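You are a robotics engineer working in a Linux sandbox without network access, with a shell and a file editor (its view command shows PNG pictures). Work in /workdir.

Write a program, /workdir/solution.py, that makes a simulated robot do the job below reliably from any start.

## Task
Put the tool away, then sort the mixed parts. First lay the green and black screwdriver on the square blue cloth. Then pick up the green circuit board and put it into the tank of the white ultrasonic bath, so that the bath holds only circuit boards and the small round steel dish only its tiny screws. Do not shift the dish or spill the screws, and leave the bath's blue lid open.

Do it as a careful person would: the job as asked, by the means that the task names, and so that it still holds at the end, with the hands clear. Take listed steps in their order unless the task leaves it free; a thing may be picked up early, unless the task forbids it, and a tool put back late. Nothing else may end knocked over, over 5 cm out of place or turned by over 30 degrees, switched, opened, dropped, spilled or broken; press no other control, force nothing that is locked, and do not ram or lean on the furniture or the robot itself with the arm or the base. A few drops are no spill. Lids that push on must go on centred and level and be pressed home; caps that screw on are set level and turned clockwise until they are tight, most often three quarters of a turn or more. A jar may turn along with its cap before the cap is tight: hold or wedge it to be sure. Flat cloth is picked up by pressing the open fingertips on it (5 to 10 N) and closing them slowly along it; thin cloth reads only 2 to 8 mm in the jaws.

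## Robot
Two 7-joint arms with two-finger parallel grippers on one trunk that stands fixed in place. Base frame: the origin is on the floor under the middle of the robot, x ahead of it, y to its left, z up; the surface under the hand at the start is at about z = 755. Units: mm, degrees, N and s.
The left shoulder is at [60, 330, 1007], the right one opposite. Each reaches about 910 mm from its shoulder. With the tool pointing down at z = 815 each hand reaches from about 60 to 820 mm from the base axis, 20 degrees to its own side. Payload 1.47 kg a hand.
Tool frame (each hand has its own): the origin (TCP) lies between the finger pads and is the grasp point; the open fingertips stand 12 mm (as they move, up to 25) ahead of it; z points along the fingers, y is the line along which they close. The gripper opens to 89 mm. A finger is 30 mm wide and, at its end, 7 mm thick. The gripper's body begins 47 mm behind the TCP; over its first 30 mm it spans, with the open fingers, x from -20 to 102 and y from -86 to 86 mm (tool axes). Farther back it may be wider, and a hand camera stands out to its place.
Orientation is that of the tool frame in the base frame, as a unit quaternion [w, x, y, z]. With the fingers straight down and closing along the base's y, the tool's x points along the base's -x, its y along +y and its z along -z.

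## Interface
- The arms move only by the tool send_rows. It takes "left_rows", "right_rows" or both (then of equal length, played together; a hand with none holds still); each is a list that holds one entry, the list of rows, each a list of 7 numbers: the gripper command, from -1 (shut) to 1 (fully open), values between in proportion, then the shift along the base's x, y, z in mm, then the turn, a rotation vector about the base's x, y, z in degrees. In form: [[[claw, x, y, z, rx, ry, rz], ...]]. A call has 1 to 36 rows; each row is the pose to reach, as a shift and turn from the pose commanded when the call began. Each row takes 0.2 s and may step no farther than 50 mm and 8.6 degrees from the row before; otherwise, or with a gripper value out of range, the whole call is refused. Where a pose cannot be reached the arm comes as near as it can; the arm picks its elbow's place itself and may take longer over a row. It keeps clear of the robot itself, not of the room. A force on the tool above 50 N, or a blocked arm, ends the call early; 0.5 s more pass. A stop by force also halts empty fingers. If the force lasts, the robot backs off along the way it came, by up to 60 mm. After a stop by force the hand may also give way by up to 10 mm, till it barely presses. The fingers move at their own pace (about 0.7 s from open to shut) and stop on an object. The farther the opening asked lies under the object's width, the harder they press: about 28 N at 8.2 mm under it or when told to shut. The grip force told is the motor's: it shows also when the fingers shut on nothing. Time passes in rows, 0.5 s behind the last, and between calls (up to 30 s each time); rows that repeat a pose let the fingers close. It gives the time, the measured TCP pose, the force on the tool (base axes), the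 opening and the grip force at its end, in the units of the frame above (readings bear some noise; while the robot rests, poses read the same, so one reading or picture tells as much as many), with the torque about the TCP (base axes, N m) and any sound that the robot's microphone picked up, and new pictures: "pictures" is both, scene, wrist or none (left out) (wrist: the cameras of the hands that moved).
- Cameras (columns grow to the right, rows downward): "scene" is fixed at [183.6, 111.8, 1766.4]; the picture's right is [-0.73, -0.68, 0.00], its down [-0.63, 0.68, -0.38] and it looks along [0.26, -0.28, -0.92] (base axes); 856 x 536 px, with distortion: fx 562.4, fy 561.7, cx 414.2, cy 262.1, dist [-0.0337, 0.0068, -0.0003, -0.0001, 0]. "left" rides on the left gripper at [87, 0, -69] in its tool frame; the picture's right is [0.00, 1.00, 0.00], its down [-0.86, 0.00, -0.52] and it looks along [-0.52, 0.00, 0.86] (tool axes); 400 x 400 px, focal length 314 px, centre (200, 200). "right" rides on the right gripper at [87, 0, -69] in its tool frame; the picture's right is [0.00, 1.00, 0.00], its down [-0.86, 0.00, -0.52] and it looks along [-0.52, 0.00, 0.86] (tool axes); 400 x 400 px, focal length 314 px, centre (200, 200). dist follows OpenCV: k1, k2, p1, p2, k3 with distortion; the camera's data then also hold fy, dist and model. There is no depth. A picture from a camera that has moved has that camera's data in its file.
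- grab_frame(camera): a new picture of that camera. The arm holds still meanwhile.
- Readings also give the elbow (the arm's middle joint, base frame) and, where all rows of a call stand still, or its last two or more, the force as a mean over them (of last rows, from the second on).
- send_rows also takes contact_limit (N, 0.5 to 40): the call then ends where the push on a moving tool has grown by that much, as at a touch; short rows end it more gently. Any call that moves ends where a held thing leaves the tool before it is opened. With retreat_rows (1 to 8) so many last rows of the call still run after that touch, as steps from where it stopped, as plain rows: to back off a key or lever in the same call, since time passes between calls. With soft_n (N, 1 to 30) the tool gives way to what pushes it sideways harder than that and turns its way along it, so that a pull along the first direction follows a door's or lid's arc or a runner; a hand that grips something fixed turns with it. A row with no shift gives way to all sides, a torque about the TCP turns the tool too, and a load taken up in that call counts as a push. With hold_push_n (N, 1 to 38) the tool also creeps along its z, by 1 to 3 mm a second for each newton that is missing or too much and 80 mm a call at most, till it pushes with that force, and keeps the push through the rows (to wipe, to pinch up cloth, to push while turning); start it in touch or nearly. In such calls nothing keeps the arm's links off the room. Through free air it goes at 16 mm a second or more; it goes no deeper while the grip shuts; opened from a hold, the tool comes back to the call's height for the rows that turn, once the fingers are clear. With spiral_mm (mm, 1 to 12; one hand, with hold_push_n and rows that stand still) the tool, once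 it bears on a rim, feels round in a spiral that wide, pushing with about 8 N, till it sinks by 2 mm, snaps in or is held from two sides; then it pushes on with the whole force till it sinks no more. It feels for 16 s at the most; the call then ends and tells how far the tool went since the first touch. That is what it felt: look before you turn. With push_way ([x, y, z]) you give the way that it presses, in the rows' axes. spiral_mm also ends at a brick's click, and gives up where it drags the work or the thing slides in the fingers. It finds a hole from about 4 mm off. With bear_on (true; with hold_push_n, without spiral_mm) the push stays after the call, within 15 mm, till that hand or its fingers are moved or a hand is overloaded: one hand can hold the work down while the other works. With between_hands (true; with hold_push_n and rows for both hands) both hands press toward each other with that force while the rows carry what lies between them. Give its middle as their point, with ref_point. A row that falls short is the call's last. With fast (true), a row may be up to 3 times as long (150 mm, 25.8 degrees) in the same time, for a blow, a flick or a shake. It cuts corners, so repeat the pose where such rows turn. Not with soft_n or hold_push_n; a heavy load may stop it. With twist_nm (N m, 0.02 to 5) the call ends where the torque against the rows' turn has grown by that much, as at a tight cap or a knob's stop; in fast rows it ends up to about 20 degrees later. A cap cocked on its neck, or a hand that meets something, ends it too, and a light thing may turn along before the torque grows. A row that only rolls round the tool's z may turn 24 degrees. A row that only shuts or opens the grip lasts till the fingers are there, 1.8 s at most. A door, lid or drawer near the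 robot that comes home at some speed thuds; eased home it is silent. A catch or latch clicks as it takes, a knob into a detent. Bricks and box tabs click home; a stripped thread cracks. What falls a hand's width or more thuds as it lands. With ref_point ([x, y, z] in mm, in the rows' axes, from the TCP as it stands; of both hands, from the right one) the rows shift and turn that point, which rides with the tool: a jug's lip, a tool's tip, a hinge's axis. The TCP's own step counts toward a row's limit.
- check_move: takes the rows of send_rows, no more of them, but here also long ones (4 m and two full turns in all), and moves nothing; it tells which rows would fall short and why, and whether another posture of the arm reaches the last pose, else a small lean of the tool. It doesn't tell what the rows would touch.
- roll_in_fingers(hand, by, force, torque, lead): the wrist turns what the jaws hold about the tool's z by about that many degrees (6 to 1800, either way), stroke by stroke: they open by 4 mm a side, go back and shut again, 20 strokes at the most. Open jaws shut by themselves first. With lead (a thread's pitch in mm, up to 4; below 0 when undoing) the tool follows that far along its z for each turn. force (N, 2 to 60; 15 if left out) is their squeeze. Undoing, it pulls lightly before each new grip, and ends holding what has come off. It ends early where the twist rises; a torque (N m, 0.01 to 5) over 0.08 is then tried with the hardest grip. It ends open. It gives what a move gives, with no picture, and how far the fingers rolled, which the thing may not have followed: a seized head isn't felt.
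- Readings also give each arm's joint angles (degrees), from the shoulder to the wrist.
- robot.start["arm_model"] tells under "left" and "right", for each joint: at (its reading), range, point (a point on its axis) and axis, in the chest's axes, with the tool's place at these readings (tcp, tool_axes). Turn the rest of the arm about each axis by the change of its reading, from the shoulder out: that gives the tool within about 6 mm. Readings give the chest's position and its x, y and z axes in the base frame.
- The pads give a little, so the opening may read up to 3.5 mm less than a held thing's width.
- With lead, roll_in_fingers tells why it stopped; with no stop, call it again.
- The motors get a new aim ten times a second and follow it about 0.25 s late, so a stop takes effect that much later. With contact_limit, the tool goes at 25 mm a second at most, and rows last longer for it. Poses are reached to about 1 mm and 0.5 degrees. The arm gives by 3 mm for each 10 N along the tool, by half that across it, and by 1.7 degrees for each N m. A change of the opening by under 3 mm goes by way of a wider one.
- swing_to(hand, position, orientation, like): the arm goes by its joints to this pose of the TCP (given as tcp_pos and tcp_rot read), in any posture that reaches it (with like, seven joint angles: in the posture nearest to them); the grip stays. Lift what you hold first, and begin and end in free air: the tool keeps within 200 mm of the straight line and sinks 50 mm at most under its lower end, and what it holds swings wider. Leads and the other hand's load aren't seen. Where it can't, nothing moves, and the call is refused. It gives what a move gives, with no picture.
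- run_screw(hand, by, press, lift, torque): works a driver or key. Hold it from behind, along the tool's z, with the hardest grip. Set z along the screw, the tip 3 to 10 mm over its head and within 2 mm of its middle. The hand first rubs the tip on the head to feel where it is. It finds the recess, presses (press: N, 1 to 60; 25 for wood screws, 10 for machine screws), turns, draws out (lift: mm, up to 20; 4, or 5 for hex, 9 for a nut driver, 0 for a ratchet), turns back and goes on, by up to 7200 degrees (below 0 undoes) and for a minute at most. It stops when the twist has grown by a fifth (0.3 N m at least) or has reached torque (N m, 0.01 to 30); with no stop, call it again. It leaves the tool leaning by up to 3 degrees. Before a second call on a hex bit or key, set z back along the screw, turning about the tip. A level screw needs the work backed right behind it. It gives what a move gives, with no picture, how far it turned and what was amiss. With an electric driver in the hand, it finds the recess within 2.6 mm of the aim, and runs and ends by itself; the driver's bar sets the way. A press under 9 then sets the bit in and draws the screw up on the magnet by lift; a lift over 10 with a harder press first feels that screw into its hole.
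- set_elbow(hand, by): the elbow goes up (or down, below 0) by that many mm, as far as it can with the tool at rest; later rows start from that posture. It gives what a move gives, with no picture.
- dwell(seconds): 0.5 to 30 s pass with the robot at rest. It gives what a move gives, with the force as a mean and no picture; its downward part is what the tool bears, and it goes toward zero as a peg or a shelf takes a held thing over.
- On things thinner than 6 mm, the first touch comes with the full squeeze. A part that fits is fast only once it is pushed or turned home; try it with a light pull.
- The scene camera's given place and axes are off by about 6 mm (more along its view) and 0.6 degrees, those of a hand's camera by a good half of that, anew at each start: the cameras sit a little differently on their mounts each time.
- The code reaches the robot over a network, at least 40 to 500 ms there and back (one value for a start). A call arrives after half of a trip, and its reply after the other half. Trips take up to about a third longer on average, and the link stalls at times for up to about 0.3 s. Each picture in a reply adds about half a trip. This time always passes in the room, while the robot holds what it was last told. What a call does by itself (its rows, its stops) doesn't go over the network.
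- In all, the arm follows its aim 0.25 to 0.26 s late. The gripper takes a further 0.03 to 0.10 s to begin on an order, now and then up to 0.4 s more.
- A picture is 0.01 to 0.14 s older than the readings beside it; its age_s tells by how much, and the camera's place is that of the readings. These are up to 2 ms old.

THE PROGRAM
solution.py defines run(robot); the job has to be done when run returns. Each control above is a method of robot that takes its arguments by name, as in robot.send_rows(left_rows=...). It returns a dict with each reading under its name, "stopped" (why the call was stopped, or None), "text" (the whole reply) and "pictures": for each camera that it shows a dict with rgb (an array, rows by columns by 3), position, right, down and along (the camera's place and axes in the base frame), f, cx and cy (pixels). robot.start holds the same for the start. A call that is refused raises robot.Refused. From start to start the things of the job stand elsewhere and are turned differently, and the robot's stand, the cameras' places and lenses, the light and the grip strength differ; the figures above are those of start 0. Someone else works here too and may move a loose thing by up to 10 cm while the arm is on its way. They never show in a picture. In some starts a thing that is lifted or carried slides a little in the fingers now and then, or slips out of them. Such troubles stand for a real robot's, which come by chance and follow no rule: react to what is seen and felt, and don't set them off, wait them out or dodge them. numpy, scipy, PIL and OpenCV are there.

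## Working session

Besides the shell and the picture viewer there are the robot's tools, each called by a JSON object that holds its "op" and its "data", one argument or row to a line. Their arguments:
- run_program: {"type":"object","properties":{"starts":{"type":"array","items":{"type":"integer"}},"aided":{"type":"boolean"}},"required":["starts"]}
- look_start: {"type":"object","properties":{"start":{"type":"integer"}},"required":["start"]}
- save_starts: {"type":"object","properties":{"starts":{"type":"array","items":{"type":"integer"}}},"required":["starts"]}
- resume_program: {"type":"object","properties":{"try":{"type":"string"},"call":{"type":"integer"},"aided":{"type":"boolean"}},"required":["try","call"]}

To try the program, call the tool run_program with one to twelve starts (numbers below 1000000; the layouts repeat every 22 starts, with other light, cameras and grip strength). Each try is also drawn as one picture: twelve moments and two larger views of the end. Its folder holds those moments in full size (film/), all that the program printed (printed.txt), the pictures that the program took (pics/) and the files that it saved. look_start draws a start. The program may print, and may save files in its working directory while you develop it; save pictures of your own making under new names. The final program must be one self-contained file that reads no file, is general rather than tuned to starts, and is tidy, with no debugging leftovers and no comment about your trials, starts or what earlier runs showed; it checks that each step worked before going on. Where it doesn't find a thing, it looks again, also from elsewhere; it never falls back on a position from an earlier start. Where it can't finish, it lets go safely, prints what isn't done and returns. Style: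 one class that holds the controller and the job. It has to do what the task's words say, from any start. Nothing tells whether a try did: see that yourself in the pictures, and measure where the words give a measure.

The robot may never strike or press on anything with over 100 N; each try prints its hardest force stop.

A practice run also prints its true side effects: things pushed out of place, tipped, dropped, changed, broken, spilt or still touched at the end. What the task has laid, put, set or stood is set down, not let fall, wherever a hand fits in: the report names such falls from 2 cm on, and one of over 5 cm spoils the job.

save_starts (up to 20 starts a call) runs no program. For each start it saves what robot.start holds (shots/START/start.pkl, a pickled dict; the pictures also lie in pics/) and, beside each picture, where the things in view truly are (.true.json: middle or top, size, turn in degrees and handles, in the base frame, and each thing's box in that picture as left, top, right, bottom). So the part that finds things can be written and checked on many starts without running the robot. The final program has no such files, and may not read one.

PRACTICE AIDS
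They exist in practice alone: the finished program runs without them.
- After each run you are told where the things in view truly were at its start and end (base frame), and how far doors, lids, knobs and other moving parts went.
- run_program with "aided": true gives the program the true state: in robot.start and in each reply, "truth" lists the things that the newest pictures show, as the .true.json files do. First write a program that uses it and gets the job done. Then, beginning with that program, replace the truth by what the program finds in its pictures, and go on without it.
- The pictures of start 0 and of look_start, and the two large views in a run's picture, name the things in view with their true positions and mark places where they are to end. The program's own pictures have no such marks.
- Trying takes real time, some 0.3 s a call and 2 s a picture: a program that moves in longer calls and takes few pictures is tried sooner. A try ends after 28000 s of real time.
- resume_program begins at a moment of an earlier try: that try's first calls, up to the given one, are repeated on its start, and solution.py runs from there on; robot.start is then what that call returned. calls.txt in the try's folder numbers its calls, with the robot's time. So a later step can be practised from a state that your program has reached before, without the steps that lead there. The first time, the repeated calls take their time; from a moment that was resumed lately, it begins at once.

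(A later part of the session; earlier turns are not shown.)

{"op": "run_program", "data": {
  "starts": [50,51,52,53,54,55,56,57,58,59,60,61],
  "aided": true
}}

```text
start 50: the program ran to its end; ended at 53 s after 25 calls; force stops 0; side effects: none; picture: runs/007_start50/film.png
truly, at the start (base frame, mm): green precision screwdriver middle [400.0, -200.0, 761.0], turned -116.0 degrees; blue cleaning cloth middle [622.0, -57.0, 756.0]; green circuit board middle [482.0, 135.0, 772.0], turned 141.0 degrees; ultrasonic bath middle [800.0, 10.0, 810.0], turned -90.0 degrees; blue bottle cap middle [645.0, -185.0, 938.0], turned -90.0 degrees; distilled water bottle middle [645.0, -185.0, 849.0], turned -90.0 degrees; yellow mask brush middle [563.0, -219.0, 758.0], turned -92.0 degrees; steel screw dish middle [480.0, 130.0, 763.0], turned 90.0 degrees; solder mask tin middle [610.0, -280.0, 764.0], turned -90.0 degrees
truly, at the end (base frame, mm): green precision screwdriver middle [441.0, -178.0, 761.0], turned -102.0 degrees; blue cleaning cloth middle [622.0, -57.0, 756.0]; green circuit board middle [797.0, -6.0, 812.0], turned 90.0 degrees; ultrasonic bath middle [800.0, 10.0, 810.0], turned -90.0 degrees; bath lid middle [885.0, 10.0, 934.0], turned to 105.0 degrees (shut 0.0, open 105.0); bath start button middle [732.0, -45.0, 809.0], slid to -0.0 (shut 0.0, open 2.0); blue circuit board middle [800.0, 45.0, 810.0], turned 90.0 degrees; distilled water bottle middle [645.0, -185.0, 849.0], turned -90.0 degrees; heat switch middle [722.0, 174.0, 790.0], turned to -12.0 degrees (shut -12.0, open 12.0); uv curing lamp middle [800.0, -220.0, 825.0], turned -90.0 degrees; ultrasonic bath plug middle [1054.0, 10.0, 870.0], turned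 -90.0 degrees; ultrasonic bath cord middle [978.0, 14.0, 774.0]; screen warming plate middle [800.0, 240.0, 798.0], turned -90.0 degrees; battery tester middle [620.0, 200.0, 782.0], turned -90.0 degrees; test button middle [600.0, 240.0, 775.0], slid to -0.0 (shut 0.0, open 2.0); yellow mask brush middle [563.0, -219.0, 758.0], turned -92.0 degrees
truly, parts that move: press lid turns from 0 (shut) to 110 (open) degrees: -4 at the start, -4 to -4 on the way, -4 at the end; bath start button slides from 0 (shut) to 2 (open) mm: -0 at the start, -0 to -0 on the way, -0 at the end; top bench pedestal drawer slides from 0 (shut) to 455 (open) mm: 0 at the start, 0 to 0 on the way, 0 at the end; heat switch turns from -12 (shut) to 12 (open) degrees: -12 at the start, -12 to -12 on the way, -12 at the end; test button slides from 0 (shut) to 2 (open) mm: -0 at the start, -0 to -0 on the way, -0 at the end; bath lid turns from 0 (shut) to 105 (open) degrees: 105 at the start, 105 to 105 on the way, 105 at the end

start 51: the program ran to its end; ended at 67 s after 26 calls; force stops 0; side effects: none; picture: runs/007_start51/film.png
truly, at the start (base frame, mm): green precision screwdriver middle [386.0, -296.0, 761.0], turned 43.0 degrees; blue cleaning cloth middle [572.0, -157.0, 756.0]; green circuit board middle [432.0, 35.0, 772.0], turned 141.0 degrees; ultrasonic bath middle [750.0, -90.0, 810.0], turned -90.0 degrees; blue bottle cap middle [595.0, -285.0, 938.0], turned -90.0 degrees; steel screw dish middle [430.0, 30.0, 763.0], turned 90.0 degrees; distilled water bottle middle [595.0, -285.0, 849.0], turned -90.0 degrees; yellow mask brush middle [513.0, -319.0, 758.0], turned -92.0 degrees; test button middle [550.0, 140.0, 775.0], slid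 to -0.0 (shut 0.0, open 2.0)
truly, at the end (base frame, mm): green precision screwdriver middle [451.0, -286.0, 761.0], turned 68.0 degrees; blue cleaning cloth middle [572.0, -157.0, 756.0]; green circuit board middle [746.0, -107.0, 812.0], turned 91.0 degrees; ultrasonic bath middle [750.0, -90.0, 810.0], turned -90.0 degrees; bath lid middle [835.0, -90.0, 934.0], turned to 105.0 degrees (shut 0.0, open 105.0); bath start button middle [682.0, -145.0, 809.0], slid to -0.0 (shut 0.0, open 2.0); blue circuit board middle [750.0, -55.0, 810.0], turned 90.0 degrees; blue bottle cap middle [595.0, -285.0, 938.0], turned -90.0 degrees; distilled water bottle middle [595.0, -285.0, 849.0], turned -90.0 degrees; heat switch middle [672.0, 74.0, 790.0], turned to -12.0 degrees (shut -12.0, open 12.0); uv curing lamp middle [750.0, -320.0, 825.0], turned -90.0 degrees; uv start button middle [750.0, -390.0, 895.0], slid to -0.0 (shut 0.0, open 2.0); screen warming plate middle [750.0, 140.0, 798.0], turned -90.0 degrees; ultrasonic bath plug middle [1004.0, -90.0, 870.0], turned -90.0 degrees; ultrasonic bath cord middle [928.0, -86.0, 774.0]; battery tester middle [570.0, 100.0, 782.0], turned -90.0 degrees
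truly, parts that move: test button slides from 0 (shut) to 2 (open) mm: -0 at the start, -0 to -0 on the way, -0 at the end; press lid turns from 0 (shut) to 110 (open) degrees: -4 at the start, -4 to -4 on the way, -4 at the end; bath start button slides from 0 (shut) to 2 (open) mm: -0 at the start, -0 to -0 on the way, -0 at the end; uv start button slides from 0 (shut) to 2 (open) mm: -0 at the start, -0 to -0 on the way, -0 at the end; top bench pedestal drawer slides from 0 (shut) to 455 (open) mm: 0 at the start, 0 to 0 on the way, 0 at the end; heat switch turns from -12 (shut) to 12 (open) degrees: -12 at the start, -12 to -12 on the way, -12 at the end; bath lid turns from 0 (shut) to 105 (open) degrees: 105 at the start, 105 to 105 on the way, 105 at the end

start 52: the program ran to its end; ended at 61 s after 25 calls; force stops 0; side effects: none; picture: runs/007_start52/film.png
truly, at the start (base frame, mm): green precision screwdriver middle [377.0, -296.0, 761.0], turned -1.0 degrees; blue cleaning cloth middle [622.0, -107.0, 756.0]; green circuit board middle [482.0, 85.0, 772.0], turned 141.0 degrees; ultrasonic bath middle [800.0, -40.0, 810.0], turned -90.0 degrees; blue bottle cap middle [645.0, -235.0, 938.0], turned -90.0 degrees; steel screw dish middle [480.0, 80.0, 763.0], turned 90.0 degrees
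truly, at the end (base frame, mm): green precision screwdriver middle [622.0, -106.0, 762.0], turned -45.0 degrees; blue cleaning cloth middle [621.0, -107.0, 756.0]; green circuit board middle [797.0, -54.0, 812.0], turned 91.0 degrees; ultrasonic bath middle [800.0, -40.0, 810.0], turned -90.0 degrees; bath lid middle [885.0, -40.0, 934.0], turned to 105.0 degrees (shut 0.0, open 105.0); bath start button middle [732.0, -95.0, 809.0], slid to -0.0 (shut 0.0, open 2.0); blue circuit board middle [800.0, -5.0, 810.0], turned 90.0 degrees; blue bottle cap middle [645.0, -235.0, 938.0], turned -90.0 degrees; distilled water bottle middle [645.0, -235.0, 849.0], turned -90.0 degrees; heat switch middle [722.0, 124.0, 790.0], turned to -12.0 degrees (shut -12.0, open 12.0); uv curing lamp middle [800.0, -270.0, 825.0], turned -90.0 degrees; uv start button middle [800.0, -340.0, 895.0], slid to -0.0 (shut 0.0, open 2.0); ultrasonic bath plug middle [1054.0, -40.0, 870.0], turned -90.0 degrees; ultrasonic bath cord middle [978.0, -36.0, 774.0]; screen warming plate middle [800.0, 190.0, 798.0], turned -90.0 degrees; battery tester middle [620.0, 150.0, 782.0], turned -90.0 degrees
truly, parts that move: press lid turns from 0 (shut) to 110 (open) degrees: -4 at the start, -4 to -4 on the way, -4 at the end; bath start button slides from 0 (shut) to 2 (open) mm: -0 at the start, -0 to -0 on the way, -0 at the end; uv start button slides from 0 (shut) to 2 (open) mm: -0 at the start, -0 to -0 on the way, -0 at the end; top bench pedestal drawer slides from 0 (shut) to 455 (open) mm: 0 at the start, 0 to 0 on the way, 0 at the end; heat switch turns from -12 (shut) to 12 (open) degrees: -12 at the start, -12 to -12 on the way, -12 at the end; test button slides from 0 (shut) to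 2 (open) mm: -0 at the start, -0 to -0 on the way, -0 at the end; bath lid turns from 0 (shut) to 105 (open) degrees: 105 at the start, 105 to 105 on the way, 105 at the end

start 53: the program ran to its end; ended at 63 s after 25 calls; force stops 0; side effects: none; picture: runs/007_start53/film.png
truly, at the start (base frame, mm): green precision screwdriver middle [405.0, -158.0, 761.0], turned -91.0 degrees; blue cleaning cloth middle [572.0, -57.0, 756.0]; green circuit board middle [432.0, 135.0, 772.0], turned 141.0 degrees; ultrasonic bath middle [750.0, 10.0, 810.0], turned -90.0 degrees; blue bottle cap middle [595.0, -185.0, 938.0], turned -90.0 degrees; steel screw dish middle [430.0, 130.0, 763.0], turned 90.0 degrees; test button middle [550.0, 240.0, 775.0], slid to -0.0 (shut 0.0, open 2.0); distilled water bottle middle [595.0, -185.0, 849.0], turned -90.0 degrees; battery tester middle [570.0, 200.0, 782.0], turned -90.0 degrees; yellow mask brush middle [513.0, -219.0, 758.0], turned -92.0 degrees; heat switch middle [672.0, 174.0, 790.0], turned to -12.0 degrees (shut -12.0, open 12.0); solder mask tin middle [560.0, -280.0, 764.0], turned -90.0 degrees
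truly, at the end (base frame, mm): green precision screwdriver middle [571.0, -58.0, 762.0], turned -46.0 degrees; blue cleaning cloth middle [570.0, -59.0, 756.0]; green circuit board middle [747.0, -5.0, 812.0], turned 91.0 degrees; ultrasonic bath middle [750.0, 10.0, 810.0], turned -90.0 degrees; bath lid middle [835.0, 10.0, 934.0], turned to 105.0 degrees (shut 0.0, open 105.0); bath start button middle [682.0, -45.0, 809.0], slid to -0.0 (shut 0.0, open 2.0); blue circuit board middle [750.0, 45.0, 810.0], turned 90.0 degrees; distilled water bottle middle [595.0, -185.0, 849.0], turned -90.0 degrees; heat switch middle [672.0, 174.0, 790.0], turned to -12.0 degrees (shut -12.0, open 12.0); uv curing lamp middle [750.0, -220.0, 825.0], turned -90.0 degrees; uv start button middle [750.0, -290.0, 895.0], slid to -0.0 (shut 0.0, open 2.0); ultrasonic bath plug middle [1004.0, 10.0, 870.0], turned -90.0 degrees; screen warming plate middle [750.0, 240.0, 798.0], turned -90.0 degrees; battery tester middle [570.0, 200.0, 782.0], turned -90.0 degrees; test button middle [550.0, 240.0, 775.0], slid to -0.0 (shut 0.0, open 2.0); yellow mask brush middle [513.0, -219.0, 758.0], turned -92.0 degrees
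truly, parts that move: test button slides from 0 (shut) to 2 (open) mm: -0 at the start, -0 to -0 on the way, -0 at the end; heat switch turns from -12 (shut) to 12 (open) degrees: -12 at the start, -12 to -12 on the way, -12 at the end; press lid turns from 0 (shut) to 110 (open) degrees: -4 at the start, -4 to -4 on the way, -4 at the end; bath start button slides from 0 (shut) to 2 (open) mm: -0 at the start, -0 to -0 on the way, -0 at the end; uv start button slides from 0 (shut) to 2 (open) mm: -0 at the start, -0 to -0 on the way, -0 at the end; top bench pedestal drawer slides from 0 (shut) to 455 (open) mm: 0 at the start, 0 to 0 on the way, 0 at the end; bath lid turns from 0 (shut) to 105 (open) degrees: 105 at the start, 105 to 105 on the way, 105 at the end

start 54: the program ran to its end; ended at 65 s after 25 calls; force stops 0; side effects: none; picture: runs/007_start54/film.png
truly, at the start (base frame, mm): green precision screwdriver middle [396.0, -82.0, 761.0], turned 5.0 degrees; blue cleaning cloth middle [572.0, -107.0, 756.0]; green circuit board middle [432.0, 85.0, 772.0], turned 141.0 degrees; ultrasonic bath middle [750.0, -40.0, 810.0], turned -90.0 degrees; blue bottle cap middle [595.0, -235.0, 938.0], turned -90.0 degrees; steel screw dish middle [430.0, 80.0, 763.0], turned 90.0 degrees; distilled water bottle middle [595.0, -235.0, 849.0], turned -90.0 degrees; test button middle [550.0, 190.0, 775.0], slid to -0.0 (shut 0.0, open 2.0)
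truly, at the end (base frame, mm): green precision screwdriver middle [571.0, -109.0, 762.0], turned -45.0 degrees; blue cleaning cloth middle [569.0, -109.0, 756.0]; green circuit board middle [747.0, -53.0, 812.0], turned 91.0 degrees; ultrasonic bath middle [750.0, -40.0, 810.0], turned -90.0 degrees; bath lid middle [835.0, -40.0, 934.0], turned to 105.0 degrees (shut 0.0, open 105.0); bath start button middle [682.0, -95.0, 809.0], slid to -0.0 (shut 0.0, open 2.0); blue circuit board middle [750.0, -5.0, 810.0], turned 90.0 degrees; blue bottle cap middle [595.0, -235.0, 938.0], turned -90.0 degrees; distilled water bottle middle [595.0, -235.0, 849.0], turned -90.0 degrees; heat switch middle [672.0, 124.0, 790.0], turned to -12.0 degrees (shut -12.0, open 12.0); uv curing lamp middle [750.0, -270.0, 825.0], turned -90.0 degrees; uv start button middle [750.0, -340.0, 895.0], slid to -0.0 (shut 0.0, open 2.0); screen warming plate middle [750.0, 190.0, 798.0], turned -90.0 degrees; battery tester middle [570.0, 150.0, 782.0], turned -90.0 degrees; test button middle [550.0, 190.0, 775.0], slid to -0.0 (shut 0.0, open 2.0); uv curing lamp cord middle [929.0, -266.0, 774.0]
truly, parts that move: test button slides from 0 (shut) to 2 (open) mm: -0 at the start, -0 to -0 on the way, -0 at the end; press lid turns from 0 (shut) to 110 (open) degrees: -4 at the start, -4 to -4 on the way, -4 at the end; bath start button slides from 0 (shut) to 2 (open) mm: -0 at the start, -0 to -0 on the way, -0 at the end; heat switch turns from -12 (shut) to 12 (open) degrees: -12 at the start, -12 to -12 on the way, -12 at the end; top bench pedestal drawer slides from 0 (shut) to 455 (open) mm: 0 at the start, 0 to 0 on the way, 0 at the end; bath lid turns from 0 (shut) to 105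 (open) degrees: 105 at the start, 105 to 105 on the way, 105 at the end; uv start button slides from 0 (shut) to 2 (open) mm: -0 at the start, -0 to -0 on the way, -0 at the end

start 55: the program ran to its end; ended at 73 s after 27 calls; force stops 0; side effects: none; picture: runs/007_start55/film.png
truly, at the start (base frame, mm): green precision screwdriver middle [358.0, -123.0, 761.0], turned 88.0 degrees; blue cleaning cloth middle [572.0, -57.0, 756.0]; green circuit board middle [432.0, 135.0, 772.0], turned 141.0 degrees; ultrasonic bath middle [750.0, 10.0, 810.0], turned -90.0 degrees; blue bottle cap middle [595.0, -185.0, 938.0], turned -90.0 degrees; steel screw dish middle [430.0, 130.0, 763.0], turned 90.0 degrees; distilled water bottle middle [595.0, -185.0, 849.0], turned -90.0 degrees; test button middle [550.0, 240.0, 775.0], slid to -0.0 (shut 0.0, open 2.0); battery tester middle [570.0, 200.0, 782.0], turned -90.0 degrees; yellow mask brush middle [513.0, -219.0, 758.0], turned -92.0 degrees; solder mask tin middle [560.0, -280.0, 764.0], turned -90.0 degrees; heat switch middle [672.0, 174.0, 790.0], turned to -12.0 degrees (shut -12.0, open 12.0); wireless charging pad middle [580.0, 350.0, 770.0], turned -90.0 degrees
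truly, at the end (base frame, mm): green precision screwdriver middle [573.0, -57.0, 762.0], turned 135.0 degrees; blue cleaning cloth middle [572.0, -57.0, 756.0]; green circuit board middle [746.0, -4.0, 812.0], turned 91.0 degrees; ultrasonic bath middle [750.0, 10.0, 810.0], turned -90.0 degrees; bath lid middle [835.0, 10.0, 934.0], turned to 105.0 degrees (shut 0.0, open 105.0); bath start button middle [682.0, -45.0, 809.0], slid to -0.0 (shut 0.0, open 2.0); blue circuit board middle [750.0, 45.0, 810.0], turned 90.0 degrees; distilled water bottle middle [595.0, -185.0, 849.0], turned -90.0 degrees; heat switch middle [672.0, 174.0, 790.0], turned to -12.0 degrees (shut -12.0, open 12.0); uv curing lamp middle [750.0, -220.0, 825.0], turned -90.0 degrees; uv start button middle [750.0, -290.0, 895.0], slid to -0.0 (shut 0.0, open 2.0); screen warming plate middle [750.0, 240.0, 798.0], turned -90.0 degrees; ultrasonic bath plug middle [1004.0, 10.0, 870.0], turned -90.0 degrees; ultrasonic bath cord middle [928.0, 14.0, 774.0]; battery tester middle [570.0, 200.0, 782.0], turned -90.0 degrees; test button middle [550.0, 240.0, 775.0], slid to -0.0 (shut 0.0, open 2.0)
truly, parts that move: test button slides from 0 (shut) to 2 (open) mm: -0 at the start, -0 to -0 on the way, -0 at the end; heat switch turns from -12 (shut) to 12 (open) degrees: -12 at the start, -12 to -12 on the way, -12 at the end; press lid turns from 0 (shut) to 110 (open) degrees: -4 at the start, -4 to -4 on the way, -4 at the end; bath start button slides from 0 (shut) to 2 (open) mm: -0 at the start, -0 to -0 on the way, -0 at the end; uv start button slides from 0 (shut) to 2 (open) mm: -0 at the start, -0 to -0 on the way, -0 at the end; bath lid turns from 0 (shut) to 105 (open) degrees: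 105 at the start, 105 to 105 on the way, 105 at the end

start 56: the program ran to its end; ended at 58 s after 25 calls; force stops 0; side effects: none; picture: runs/007_start56/film.png
truly, at the start (base frame, mm): green precision screwdriver middle [467.0, -96.0, 761.0], turned -59.0 degrees; blue cleaning cloth middle [622.0, -107.0, 756.0]; green circuit board middle [482.0, 85.0, 772.0], turned 141.0 degrees; ultrasonic bath middle [800.0, -40.0, 810.0], turned -90.0 degrees; blue bottle cap middle [645.0, -235.0, 938.0], turned -90.0 degrees; distilled water bottle middle [645.0, -235.0, 849.0], turned -90.0 degrees; steel screw dish middle [480.0, 80.0, 763.0], turned 90.0 degrees; yellow mask brush middle [563.0, -269.0, 758.0], turned -92.0 degrees
truly, at the end (base frame, mm): green precision screwdriver middle [623.0, -107.0, 762.0], turned -45.0 degrees; blue cleaning cloth middle [622.0, -107.0, 756.0]; green circuit board middle [796.0, -53.0, 812.0], turned 90.0 degrees; ultrasonic bath middle [800.0, -40.0, 810.0], turned -90.0 degrees; bath lid middle [885.0, -40.0, 934.0], turned to 105.0 degrees (shut 0.0, open 105.0); bath start button middle [732.0, -95.0, 809.0], slid to -0.0 (shut 0.0, open 2.0); blue circuit board middle [800.0, -5.0, 810.0], turned 90.0 degrees; blue bottle cap middle [645.0, -235.0, 938.0], turned -90.0 degrees; distilled water bottle middle [645.0, -235.0, 849.0], turned -90.0 degrees; uv curing lamp middle [800.0, -270.0, 825.0], turned -90.0 degrees; heat switch middle [722.0, 124.0, 790.0], turned to -12.0 degrees (shut -12.0, open 12.0); uv start button middle [800.0, -340.0, 895.0], slid to -0.0 (shut 0.0, open 2.0); ultrasonic bath plug middle [1054.0, -40.0, 870.0], turned -90.0 degrees; screen warming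 plate middle [800.0, 190.0, 798.0], turned -90.0 degrees; battery tester middle [620.0, 150.0, 782.0], turned -90.0 degrees; test button middle [600.0, 190.0, 775.0], slid to -0.0 (shut 0.0, open 2.0)
truly, parts that move: press lid turns from 0 (shut) to 110 (open) degrees: -4 at the start, -4 to -4 on the way, -4 at the end; bath start button slides from 0 (shut) to 2 (open) mm: -0 at the start, -0 to -0 on the way, -0 at the end; test button slides from 0 (shut) to 2 (open) mm: -0 at the start, -0 to -0 on the way, -0 at the end; heat switch turns from -12 (shut) to 12 (open) degrees: -12 at the start, -12 to -12 on the way, -12 at the end; top bench pedestal drawer slides from 0 (shut) to 455 (open) mm: 0 at the start, 0 to 0 on the way, 0 at the end; bath lid turns from 0 (shut) to 105 (open) degrees: 105 at the start, 105 to 105 on the way, 105 at the end; uv start button slides from 0 (shut) to 2 (open) mm: -0 at the start, -0 to -0 on the way, -0 at the end

start 57: the program ran to its end; ended at 65 s after 26 calls; force stops 0; side effects: none; picture: runs/007_start57/film.png
truly, at the start (base frame, mm): green precision screwdriver middle [360.0, 111.0, 761.0], turned 129.0 degrees; blue cleaning cloth middle [622.0, -107.0, 756.0]; green circuit board middle [482.0, 85.0, 772.0], turned 141.0 degrees; ultrasonic bath middle [800.0, -40.0, 810.0], turned -90.0 degrees; blue bottle cap middle [645.0, -235.0, 938.0], turned -90.0 degrees; steel screw dish middle [480.0, 80.0, 763.0], turned 90.0 degrees; distilled water bottle middle [645.0, -235.0, 849.0], turned -90.0 degrees; yellow mask brush middle [563.0, -269.0, 758.0], turned -92.0 degrees; test button middle [600.0, 190.0, 775.0], slid to -0.0 (shut 0.0, open 2.0); battery tester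 middle [620.0, 150.0, 782.0], turned -90.0 degrees
truly, at the end (base frame, mm): green precision screwdriver middle [622.0, -109.0, 762.0], turned 135.0 degrees; blue cleaning cloth middle [622.0, -107.0, 756.0]; green circuit board middle [796.0, -53.0, 812.0], turned 90.0 degrees; ultrasonic bath middle [800.0, -40.0, 810.0], turned -90.0 degrees; bath lid middle [885.0, -40.0, 934.0], turned to 105.0 degrees (shut 0.0, open 105.0); bath start button middle [732.0, -95.0, 809.0], slid to -0.0 (shut 0.0, open 2.0); blue circuit board middle [800.0, -5.0, 810.0], turned 90.0 degrees; distilled water bottle middle [645.0, -235.0, 849.0], turned -90.0 degrees; heat switch middle [722.0, 124.0, 790.0], turned to -12.0 degrees (shut -12.0, open 12.0); uv curing lamp middle [800.0, -270.0, 825.0], turned -90.0 degrees; uv start button middle [800.0, -340.0, 895.0], slid to -0.0 (shut 0.0, open 2.0); ultrasonic bath plug middle [1054.0, -40.0, 870.0], turned -90.0 degrees; screen warming plate middle [800.0, 190.0, 798.0], turned -90.0 degrees; battery tester middle [620.0, 150.0, 782.0], turned -90.0 degrees; test button middle [600.0, 190.0, 775.0], slid to -0.0 (shut 0.0, open 2.0); uv curing lamp cord middle [979.0, -266.0, 774.0]
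truly, parts that move: test button slides from 0 (shut) to 2 (open) mm: -0 at the start, -0 to -0 on the way, -0 at the end; press lid turns from 0 (shut) to 110 (open) degrees: -4 at the start, -4 to -4 on the way, -4 at the end; heat switch turns from -12 (shut) to 12 (open) degrees: -12 at the start, -12 to -12 on the way, -12 at the end; bath start button slides from 0 (shut) to 2 (open) mm: -0 at the start, -0 to -0 on the way, -0 at the end; top bench pedestal drawer slides from 0 (shut) to 455 (open) mm: 0 at the start, 0 to 0 on the way, 0 at the end; uv start button slides from 0 (shut) to 2 (open) mm: -0 at the start, -0 to -0 on the way, -0 at the end; bath lid turns from 0 (shut) to 105 (open) degrees: 105 at the start, 105 to 105 on the way, 105 at the end

start 58: the program ran to its end; ended at 46 s after 19 calls; force stops 0; side effects: board is still touched; picture: runs/007_start58/film.png
truly, at the start (base frame, mm): green precision screwdriver middle [430.0, -318.0, 761.0], turned -47.0 degrees; blue cleaning cloth middle [622.0, -107.0, 756.0]; green circuit board middle [482.0, 85.0, 772.0], turned 141.0 degrees; ultrasonic bath middle [800.0, -40.0, 810.0], turned -90.0 degrees; blue bottle cap middle [645.0, -235.0, 938.0], turned -90.0 degrees; distilled water bottle middle [645.0, -235.0, 849.0], turned -90.0 degrees; yellow mask brush middle [563.0, -269.0, 758.0], turned -92.0 degrees; steel screw dish middle [480.0, 80.0, 763.0], turned 90.0 degrees; solder mask tin middle [610.0, -330.0, 764.0], turned -90.0 degrees; test button middle [600.0, 190.0, 775.0], slid to -0.0 (shut 0.0, open 2.0); battery tester middle [620.0, 150.0, 782.0], turned -90.0 degrees; heat switch middle [722.0, 124.0, 790.0], turned to -12.0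 degrees (shut -12.0, open 12.0)
truly, at the end (base frame, mm): green precision screwdriver middle [626.0, -105.0, 762.0], turned -45.0 degrees; blue cleaning cloth middle [624.0, -105.0, 756.0]; green circuit board middle [461.0, 96.0, 784.0], turned 95.0 degrees; ultrasonic bath middle [800.0, -40.0, 810.0], turned -90.0 degrees; tiny screw middle [466.0, 87.0, 760.0], turned 108.0 degrees; steel screw dish middle [477.0, 68.0, 763.0], turned 88.0 degrees; tiny screw middle [461.0, 85.0, 760.0], turned 91.0 degrees; test button middle [600.0, 190.0, 775.0], slid to -0.0 (shut 0.0, open 2.0); battery tester middle [620.0, 150.0, 782.0], turned -90.0 degrees; heat switch middle [722.0, 124.0, 790.0], turned to -12.0 degrees (shut -12.0, open 12.0); wireless charging pad middle [630.0, 300.0, 770.0], turned -90.0 degrees; bath start button middle [732.0, -95.0, 809.0], slid to -0.0 (shut 0.0, open 2.0); screen warming plate middle [800.0, 190.0, 798.0], turned -90.0 degrees; blue circuit board middle [800.0, -5.0, 810.0], turned 90.0 degrees; top bench pedestal drawer middle [533.0, -80.0, 503.0], slid to 0.0 (shut 0.0, open 455.0); distilled water bottle middle [645.0, -235.0, 849.0], turned -90.0 degrees
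truly, parts that move: test button slides from 0 (shut) to 2 (open) mm: -0 at the start, -0 to -0 on the way, -0 at the end; heat switch turns from -12 (shut) to 12 (open) degrees: -12 at the start, -12 to -12 on the way, -12 at the end; press lid turns from 0 (shut) to 110 (open) degrees: -4 at the start, -4 to -4 on the way, -4 at the end; uv start button slides from 0 (shut) to 2 (open) mm: -0 at the start, -0 to -0 on the way, -0 at the end; bath start button slides from 0 (shut) to 2 (open) mm: -0 at the start, -0 to -0 on the way, -0 at the end; top bench pedestal drawer slides from 0 (shut) to 455 (open) mm: 0 at the start, 0 to 0 on the way, 0 at the end; bath lid turns from 0 (shut) to 105 (open) degrees: 105 at the start, 105 to 105 on the way, 105 at the end

start 59: the program ran to its end; ended at 62 s after 26 calls; force stops 0; side effects: none; picture: runs/007_start59/film.png
truly, at the start (base frame, mm): green precision screwdriver middle [301.0, -293.0, 761.0], turned 115.0 degrees; blue cleaning cloth middle [572.0, -157.0, 756.0]; green circuit board middle [432.0, 35.0, 772.0], turned 141.0 degrees; ultrasonic bath middle [750.0, -90.0, 810.0], turned -90.0 degrees; blue bottle cap middle [595.0, -285.0, 938.0], turned -90.0 degrees; steel screw dish middle [430.0, 30.0, 763.0], turned 90.0 degrees; distilled water bottle middle [595.0, -285.0, 849.0], turned -90.0 degrees; test button middle [550.0, 140.0, 775.0], slid to -0.0 (shut 0.0, open 2.0); battery tester middle [570.0, 100.0, 782.0], turned -90.0 degrees; yellow mask brush middle [513.0, -319.0, 758.0], turned -92.0 degrees; heat switch middle [672.0, 74.0, 790.0], turned to -12.0 degrees (shut -12.0, open 12.0); solder mask tin middle [560.0, -380.0, 764.0], turned -90.0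 degrees; wireless charging pad middle [580.0, 250.0, 770.0], turned -90.0 degrees; bath start button middle [682.0, -145.0, 809.0], slid to -0.0 (shut 0.0, open 2.0); uv start button middle [750.0, -390.0, 895.0], slid to -0.0 (shut 0.0, open 2.0)
truly, at the end (base frame, mm): green precision screwdriver middle [573.0, -156.0, 762.0], turned 135.0 degrees; blue cleaning cloth middle [572.0, -158.0, 756.0]; green circuit board middle [746.0, -104.0, 812.0], turned 91.0 degrees; ultrasonic bath middle [750.0, -90.0, 810.0], turned -90.0 degrees; bath lid middle [835.0, -90.0, 934.0], turned to 105.0 degrees (shut 0.0, open 105.0); blue circuit board middle [750.0, -55.0, 810.0], turned 90.0 degrees; blue bottle cap middle [595.0, -285.0, 938.0], turned -90.0 degrees; distilled water bottle middle [595.0, -285.0, 849.0], turned -90.0 degrees; heat switch middle [672.0, 74.0, 790.0], turned to -12.0 degrees (shut -12.0, open 12.0); uv curing lamp middle [750.0, -320.0, 825.0], turned -90.0 degrees; uv start button middle [750.0, -390.0, 895.0], slid to -0.0 (shut 0.0, open 2.0); ultrasonic bath plug middle [1004.0, -90.0, 870.0], turned -90.0 degrees; screen warming plate middle [750.0, 140.0, 798.0], turned -90.0 degrees; battery tester middle [570.0, 100.0, 782.0], turned -90.0 degrees; test button middle [550.0, 140.0, 775.0], slid to -0.0 (shut 0.0, open 2.0); uv curing lamp cord middle [929.0, -316.0, 774.0]
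truly, parts that move: test button slides from 0 (shut) to 2 (open) mm: -0 at the start, -0 to -0 on the way, -0 at the end; heat switch turns from -12 (shut) to 12 (open) degrees: -12 at the start, -12 to -12 on the way, -12 at the end; bath start button slides from 0 (shut) to 2 (open) mm: -0 at the start, -0 to -0 on the way, -0 at the end; uv start button slides from 0 (shut) to 2 (open) mm: -0 at the start, -0 to -0 on the way, -0 at the end; press lid turns from 0 (shut) to 110 (open) degrees: -4 at the start, -4 to -4 on the way, -4 at the end; top bench pedestal drawer slides from 0 (shut) to 455 (open) mm: 0 at the start, 0 to 0 on the way, 0 at the end; bath lid turns from 0 (shut) to 105 (open) degrees: 105 at the start, 105 to 105 on the way, 105 at the end

start 60: the program ran to its end; ended at 62 s after 25 calls; force stops 0; side effects: none; picture: runs/007_start60/film.png
truly, at the start (base frame, mm): green precision screwdriver middle [422.0, -82.0, 761.0], turned 115.0 degrees; blue cleaning cloth middle [572.0, -107.0, 756.0]; green circuit board middle [432.0, 85.0, 772.0], turned 141.0 degrees; ultrasonic bath middle [750.0, -40.0, 810.0], turned -90.0 degrees; blue bottle cap middle [595.0, -235.0, 938.0], turned -90.0 degrees; steel screw dish middle [430.0, 80.0, 763.0], turned 90.0 degrees; test button middle [550.0, 190.0, 775.0], slid to -0.0 (shut 0.0, open 2.0); battery tester middle [570.0, 150.0, 782.0], turned -90.0 degrees; distilled water bottle middle [595.0, -235.0, 849.0], turned -90.0 degrees; yellow mask brush middle [513.0, -269.0, 758.0], turned -92.0 degrees; heat switch middle [672.0, 124.0, 790.0], turned to -12.0 degrees (shut -12.0, open 12.0); wireless charging pad middle [580.0, 300.0, 770.0], turned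 -90.0 degrees; solder mask tin middle [560.0, -330.0, 764.0], turned -90.0 degrees
truly, at the end (base frame, mm): green precision screwdriver middle [574.0, -109.0, 762.0], turned 135.0 degrees; blue cleaning cloth middle [572.0, -108.0, 756.0]; green circuit board middle [747.0, -54.0, 812.0], turned 91.0 degrees; ultrasonic bath middle [750.0, -40.0, 810.0], turned -90.0 degrees; bath lid middle [835.0, -40.0, 934.0], turned to 105.0 degrees (shut 0.0, open 105.0); blue circuit board middle [750.0, -5.0, 810.0], turned 90.0 degrees; distilled water bottle middle [595.0, -235.0, 849.0], turned -90.0 degrees; heat switch middle [672.0, 124.0, 790.0], turned to -12.0 degrees (shut -12.0, open 12.0); uv curing lamp middle [750.0, -270.0, 825.0], turned -90.0 degrees; uv start button middle [750.0, -340.0, 895.0], slid to -0.0 (shut 0.0, open 2.0); ultrasonic bath plug middle [1004.0, -40.0, 870.0], turned -90.0 degrees; screen warming plate middle [750.0, 190.0, 798.0], turned -90.0 degrees; battery tester middle [570.0, 150.0, 782.0], turned -90.0 degrees; test button middle [550.0, 190.0, 775.0], slid to -0.0 (shut 0.0, open 2.0); yellow mask brush middle [513.0, -269.0, 758.0], turned -92.0 degrees; uv curing lamp cord middle [929.0, -266.0, 774.0]
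truly, parts that move: test button slides from 0 (shut) to 2 (open) mm: -0 at the start, -0 to -0 on the way, -0 at the end; heat switch turns from -12 (shut) to 12 (open) degrees: -12 at the start, -12 to -12 on the way, -12 at the end; press lid turns from 0 (shut) to 110 (open) degrees: -4 at the start, -4 to -4 on the way, -4 at the end; bath start button slides from 0 (shut) to 2 (open) mm: -0 at the start, -0 to -0 on the way, -0 at the end; uv start button slides from 0 (shut) to 2 (open) mm: -0 at the start, -0 to -0 on the way, -0 at the end; bath lid turns from 0 (shut) to 105 (open) degrees: 105 at the start, 105 to 105 on the way, 105 at the end

start 61: the program ran to its end; ended at 68 s after 28 calls; force stops 0; side effects: none; picture: runs/007_start61/film.png
truly, at the start (base frame, mm): green precision screwdriver middle [295.0, -214.0, 761.0], turned -22.0 degrees; blue cleaning cloth middle [572.0, -157.0, 756.0]; green circuit board middle [432.0, 35.0, 772.0], turned 141.0 degrees; ultrasonic bath middle [750.0, -90.0, 810.0], turned -90.0 degrees; steel screw dish middle [430.0, 30.0, 763.0], turned 90.0 degrees; blue bottle cap middle [595.0, -285.0, 938.0], turned -90.0 degrees; test button middle [550.0, 140.0, 775.0], slid to -0.0 (shut 0.0, open 2.0); battery tester middle [570.0, 100.0, 782.0], turned -90.0 degrees; heat switch middle [672.0, 74.0, 790.0], turned to -12.0 degrees (shut -12.0, open 12.0); wireless charging pad middle [580.0, 250.0, 770.0], turned -90.0 degrees; distilled water bottle middle [595.0, -285.0, 849.0], turned -90.0 degrees
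truly, at the end (base frame, mm): green precision screwdriver middle [572.0, -157.0, 762.0], turned -45.0 degrees; blue cleaning cloth middle [573.0, -156.0, 756.0]; green circuit board middle [747.0, -103.0, 812.0], turned 91.0 degrees; ultrasonic bath middle [750.0, -90.0, 810.0], turned -90.0 degrees; bath lid middle [835.0, -90.0, 934.0], turned to 105.0 degrees (shut 0.0, open 105.0); blue circuit board middle [750.0, -55.0, 810.0], turned 90.0 degrees; blue bottle cap middle [595.0, -285.0, 938.0], turned -90.0 degrees; distilled water bottle middle [595.0, -285.0, 849.0], turned -90.0 degrees; heat switch middle [672.0, 74.0, 790.0], turned to -12.0 degrees (shut -12.0, open 12.0); uv curing lamp middle [750.0, -320.0, 825.0], turned -90.0 degrees; uv start button middle [750.0, -390.0, 895.0], slid to -0.0 (shut 0.0, open 2.0); ultrasonic bath plug middle [1004.0, -90.0, 870.0], turned -90.0 degrees; screen warming plate middle [750.0, 140.0, 798.0], turned -90.0 degrees; battery tester middle [570.0, 100.0, 782.0], turned -90.0 degrees; test button middle [550.0, 140.0, 775.0], slid to -0.0 (shut 0.0, open 2.0); yellow mask brush middle [513.0, -319.0, 758.0], turned -92.0 degrees
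truly, parts that move: test button slides from 0 (shut) to 2 (open) mm: -0 at the start, -0 to -0 on the way, -0 at the end; heat switch turns from -12 (shut) to 12 (open) degrees: -12 at the start, -12 to -12 on the way, -12 at the end; press lid turns from 0 (shut) to 110 (open) degrees: -4 at the start, -4 to -4 on the way, -4 at the end; bath start button slides from 0 (shut) to 2 (open) mm: -0 at the start, -0 to -0 on the way, -0 at the end; top bench pedestal drawer slides from 0 (shut) to 455 (open) mm: 0 at the start, 0 to 0 on the way, 0 at the end; bath lid turns from 0 (shut) to 105 (open) degrees: 105 at the start, 105 to 105 on the way, 105 at the end; uv start button slides from 0 (shut) to 2 (open) mm: -0 at the start, -0 to -0 on the way, -0 at the end
```

```bash
cd /workdir; grep -E "MOVED" runs/007*/log.txt | cut -c1-130; for s in 50 51 58; do echo == $s; cut -c1-260 runs/007_start$s/log.txt | grep -v "^rel" | head -9 | sed "s/'size': \[[^]]*\], //"; done; for f in runs/007*/log.txt; do echo -n "${f:14:2} "; grep -o "rel (\[[^)]*)" $f | tr -d ' ' | sed 's/rel(//; s/\.[0-9]//g' | tr '\n' ' '; echo; done; tail -9 runs/007_start58/moves.txt | cut -c1-250; ls runs/007_start58/x_*
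```

```text
runs/007_start51/log.txt:MOVED 1 [386.0, -296.0, 761.0] [381.0, -353.0, 761.0] 45.0
runs/007_start61/log.txt:MOVED 1 [295.0, -214.0, 761.0] [265.0, -313.0, 761.0] -29.0
runs/007_start61/log.txt:MOVED 2 [265.0, -313.0, 761.0] [266.0, -313.0, 761.0] -29.0
== 50
   preci [ 406. -187.  781.] w 12.1 rel ([-13.9, 0.1, 20.2], 1) 
   preci [ 406. -187.  811.] w 12.1 rel ([-14.4, -0.2, 20.3], 1) 
   preci [ 522. -109.  811.] w 0.0 rel ([-49.4, -94.0, 49.7], 1) stopped in row 7 (right hand): the held thing left the tool; the commanded pose is now the measured one
LOST {'name': 'green precision screwdriver', 'centre': [441.0, -178.0, 761.0], 'yaw': -102.0, 'tilt': 1, 'foot_top_z': [755.0, 767.0]} chest axes: [[1.0, 0.0, 0.0], [0.0, 1.0, 0.0], [0.0, 0.0, 1.0]]
   circu [500. 154. 782.] w 61.8 rel ([26.5, 0.3, 9.7], 0) 
   circu [500. 154. 796.] w 61.8 rel ([27.4, -0.0, 9.8], 0) 
[480.0, 130.0, 763.0]
   circu [628.  68. 810.] w 61.8 rel ([26.9, 0.4, 10.4], 0) 
   circu [703.  -7. 925.] w 61.8 rel ([27.0, -0.2, 10.5], 28) 
== 51
MOVED 1 [386.0, -296.0, 761.0] [381.0, -353.0, 761.0] 45.0
   preci [ 371. -363.  781.] w 12.4 rel ([14.1, -0.2, 20.1], 171) 
   preci [ 370. -364.  811.] w 12.4 rel ([13.9, 0.1, 20.2], 171) 
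   preci [ 492. -249.  810.] w 0.0 rel ([-32.6, -45.0, 49.2], 100) stopped in row 9 (right hand): the held thing left the tool; the commanded pose is now the measured one
LOST {'name': 'green precision screwdriver', 'centre': [451.0, -286.0, 761.0], 'yaw': 68.0, 'tilt': 100, 'foot_top_z': [754.0, 768.0]} chest axes: [[1.0, 0.0, 0.0], [0.0, 1.0, 0.0], [0.0, 0.0, 1.0]]
   circu [450.  55. 781.] w 61.6 rel ([28.2, -0.5, 9.1], 0) 
   circu [450.  55. 796.] w 61.6 rel ([27.7, -0.3, 8.9], 0) 
[430.0, 30.0, 763.0]
   circu [577. -32. 810.] w 61.6 rel ([27.2, 0.4, 9.4], 2) 
== 58
   preci [ 420. -308.  780.] w 12.0 rel ([-14.2, 0.4, 19.5], 1) 
   preci [ 422. -307.  811.] w 12.0 rel ([-14.2, -0.8, 19.2], 1) 
   preci [613. -96. 809.] w 12.0 rel ([-14.1, 0.4, 19.2], 1) 
   preci [613. -98. 782.] w 12.0 rel ([-13.7, 0.4, 19.5], 1) stopped in row 16 (right hand): the force on the tool changed by as much as was asked; the commanded pose now lies on the row's line, as far along as 
   circu [502. 100. 780.] w 50.1 rel ([31.1, 27.1, -3.9], 68) 
LOST {'name': 'green circuit board', 'centre': [461.0, 96.0, 784.0], 'yaw': 95.0, 'tilt': 68, 'foot_top_z': [755.0, 814.0]} chest axes: [[1.0, 0.0, 0.0], [0.0, 1.0, 0.0], [0.0, 0.0, 1.0]]
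50 [-13,0,20],1) [-14,-0,20],1) [-49,-94,49],1) [26,0,9],0) [27,-0,9],0) [26,0,10],0) [27,-0,10],28) [26,-0,9],28) [27,0,10],28) [27,0,10],28) 
51 [14,-0,20],171) [13,0,20],171) [-32,-45,49],100) [28,-0,9],0) [27,-0,8],0) [27,0,9],2) [27,-0,10],33) [27,-0,10],33) [28,0,11],33) [28,0,10],33) 
52 [-13,0,19],1) [-13,0,19],1) [-14,-0,19],1) [-13,0,19],1) [27,-0,9],0) [26,0,9],0) [27,0,9],0) [27,0,9],28) [27,0,9],28) [26,0,8],28) [26,0,9],28) 
53 [-14,0,19],1) [-13,-0,19],1) [-14,0,20],1) [-13,-0,19],1) [26,-0,9],0) [26,-0,9],0) [27,-0,9],0) [26,-0,10],28) [27,0,9],28) [27,-0,9],28) [26,-0,10],28) 
54 [-14,-0,19],1) [-14,0,19],1) [-14,-0,19],1) [-13,-0,19],1) [26,-0,9],0) [27,0,9],0) [28,-0,10],3) [27,0,10],31) [27,0,10],31) [27,-0,10],31) [27,-0,10],31) 
55 [13,-0,19],1) [13,-0,19],1) [14,-0,19],1) [14,0,19],1) [27,-0,9],0) [27,0,9],0) [27,0,9],0) [27,-0,8],28) [27,0,9],28) [28,0,9],28) [28,0,9],28) 
56 [-13,-0,20],1) [-13,-0,20],1) [-13,-0,20],1) [-13,-0,20],1) [28,-0,9],0) [27,0,9],0) [27,0,9],0) [28,0,9],28) [27,0,9],28) [28,0,9],28) [28,0,9],28) 
57 [13,-0,20],1) [13,-0,20],1) [13,-0,20],1) [13,-0,19],1) [27,0,9],0) [28,0,9],0) [27,-0,8],0) [28,-0,9],28) [28,0,9],28) [28,-0,9],28) [28,0,9],28) 
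58 [-14,0,19],1) [-14,-0,19],1) [-14,0,19],1) [-13,0,19],1) [31,27,-3],68) 
59 [14,0,19],1) [14,-0,19],1) [14,0,19],1) [14,-0,19],1) [28,-0,8],0) [27,-0,8],0) [28,-0,8],0) [27,-0,9],28) [27,-0,8],28) [27,0,8],28) [27,-0,9],28) 
60 [13,0,19],1) [13,0,20],1) [14,0,20],1) [12,0,19],0) [27,-0,9],0) [27,-0,9],0) [27,-0,9],1) [27,-0,9],28) [26,-0,9],28) [27,0,10],28) [27,0,9],28) 
61 [-12,-0,19],108) [-13,0,20],108) [-12,0,18],108) [-12,-0,19],108) [27,-0,9],0) [27,-0,9],0) [27,-0,9],0) [27,-0,9],28) [27,0,10],28) [27,-0,9],28) [27,0,9],28) 
right t=27.0 [613.1 -97.5 781.7] err [ 0.   0.  -0.3] rot 0.00 w 18.1 ff 0.1 F [0.1, 0.0, 0.2] stop None
right t=29.8 [612.  -96.1 860.5] err [-0.1  1.   0.5] rot 0.00 w 18.1 ff 0.0 F [0.0, -0.5, 0.7] stop None
right t=33.6 [503.6  94.4 878.2] err [  3.5 -10.5  -1.8] rot 3.67 w 77.9 ff 0.1 F [0.5, 0.1, -0.8] stop None
right t=35.6 [502.5  95.4 808.4] err [ 2.4 -9.5 -1.6] rot 3.77 w 77.9 ff 0.1 F [-0.1, -0.5, -0.4] stop None
right t=38.9 [502.9  95.5 781.2] err [ 2.8 -9.4  0. ] rot 3.87 w 78.5 ff 1.1 F [-0.4, 0.7, 1.3] stop None
right t=40.0 [502.8 100.2 780.8] err [  5.4 -14.   -0.4] rot 3.87 w 78.2 ff 0.1 F [0.9, 0.2, 0.3] stop None
right t=41.2 [502.  100.4 780.3] err [  7.3 -18.5  -1.3] rot 3.77 w 78.2 ff 0.1 F [-0.2, 0.4, -0.1] stop None
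right t=43.2 [502.  100.5 780.3] err [  7.3 -18.4  -1.3] rot 3.77 w 50.1 ff 0.0 F [0.7, -0.1, -0.1] stop None
right t=45.2 [502.  100.4 780.3] err [  7.3 -18.5  -1.3] rot 3.77 w 50.1 ff 0.1 F [0.7, 0.3, -0.4] stop None
runs/007_start58/x_lost7.pkl
runs/007_start58/x_lost7_right.png
runs/007_start58/x_lost7_scene.png
```

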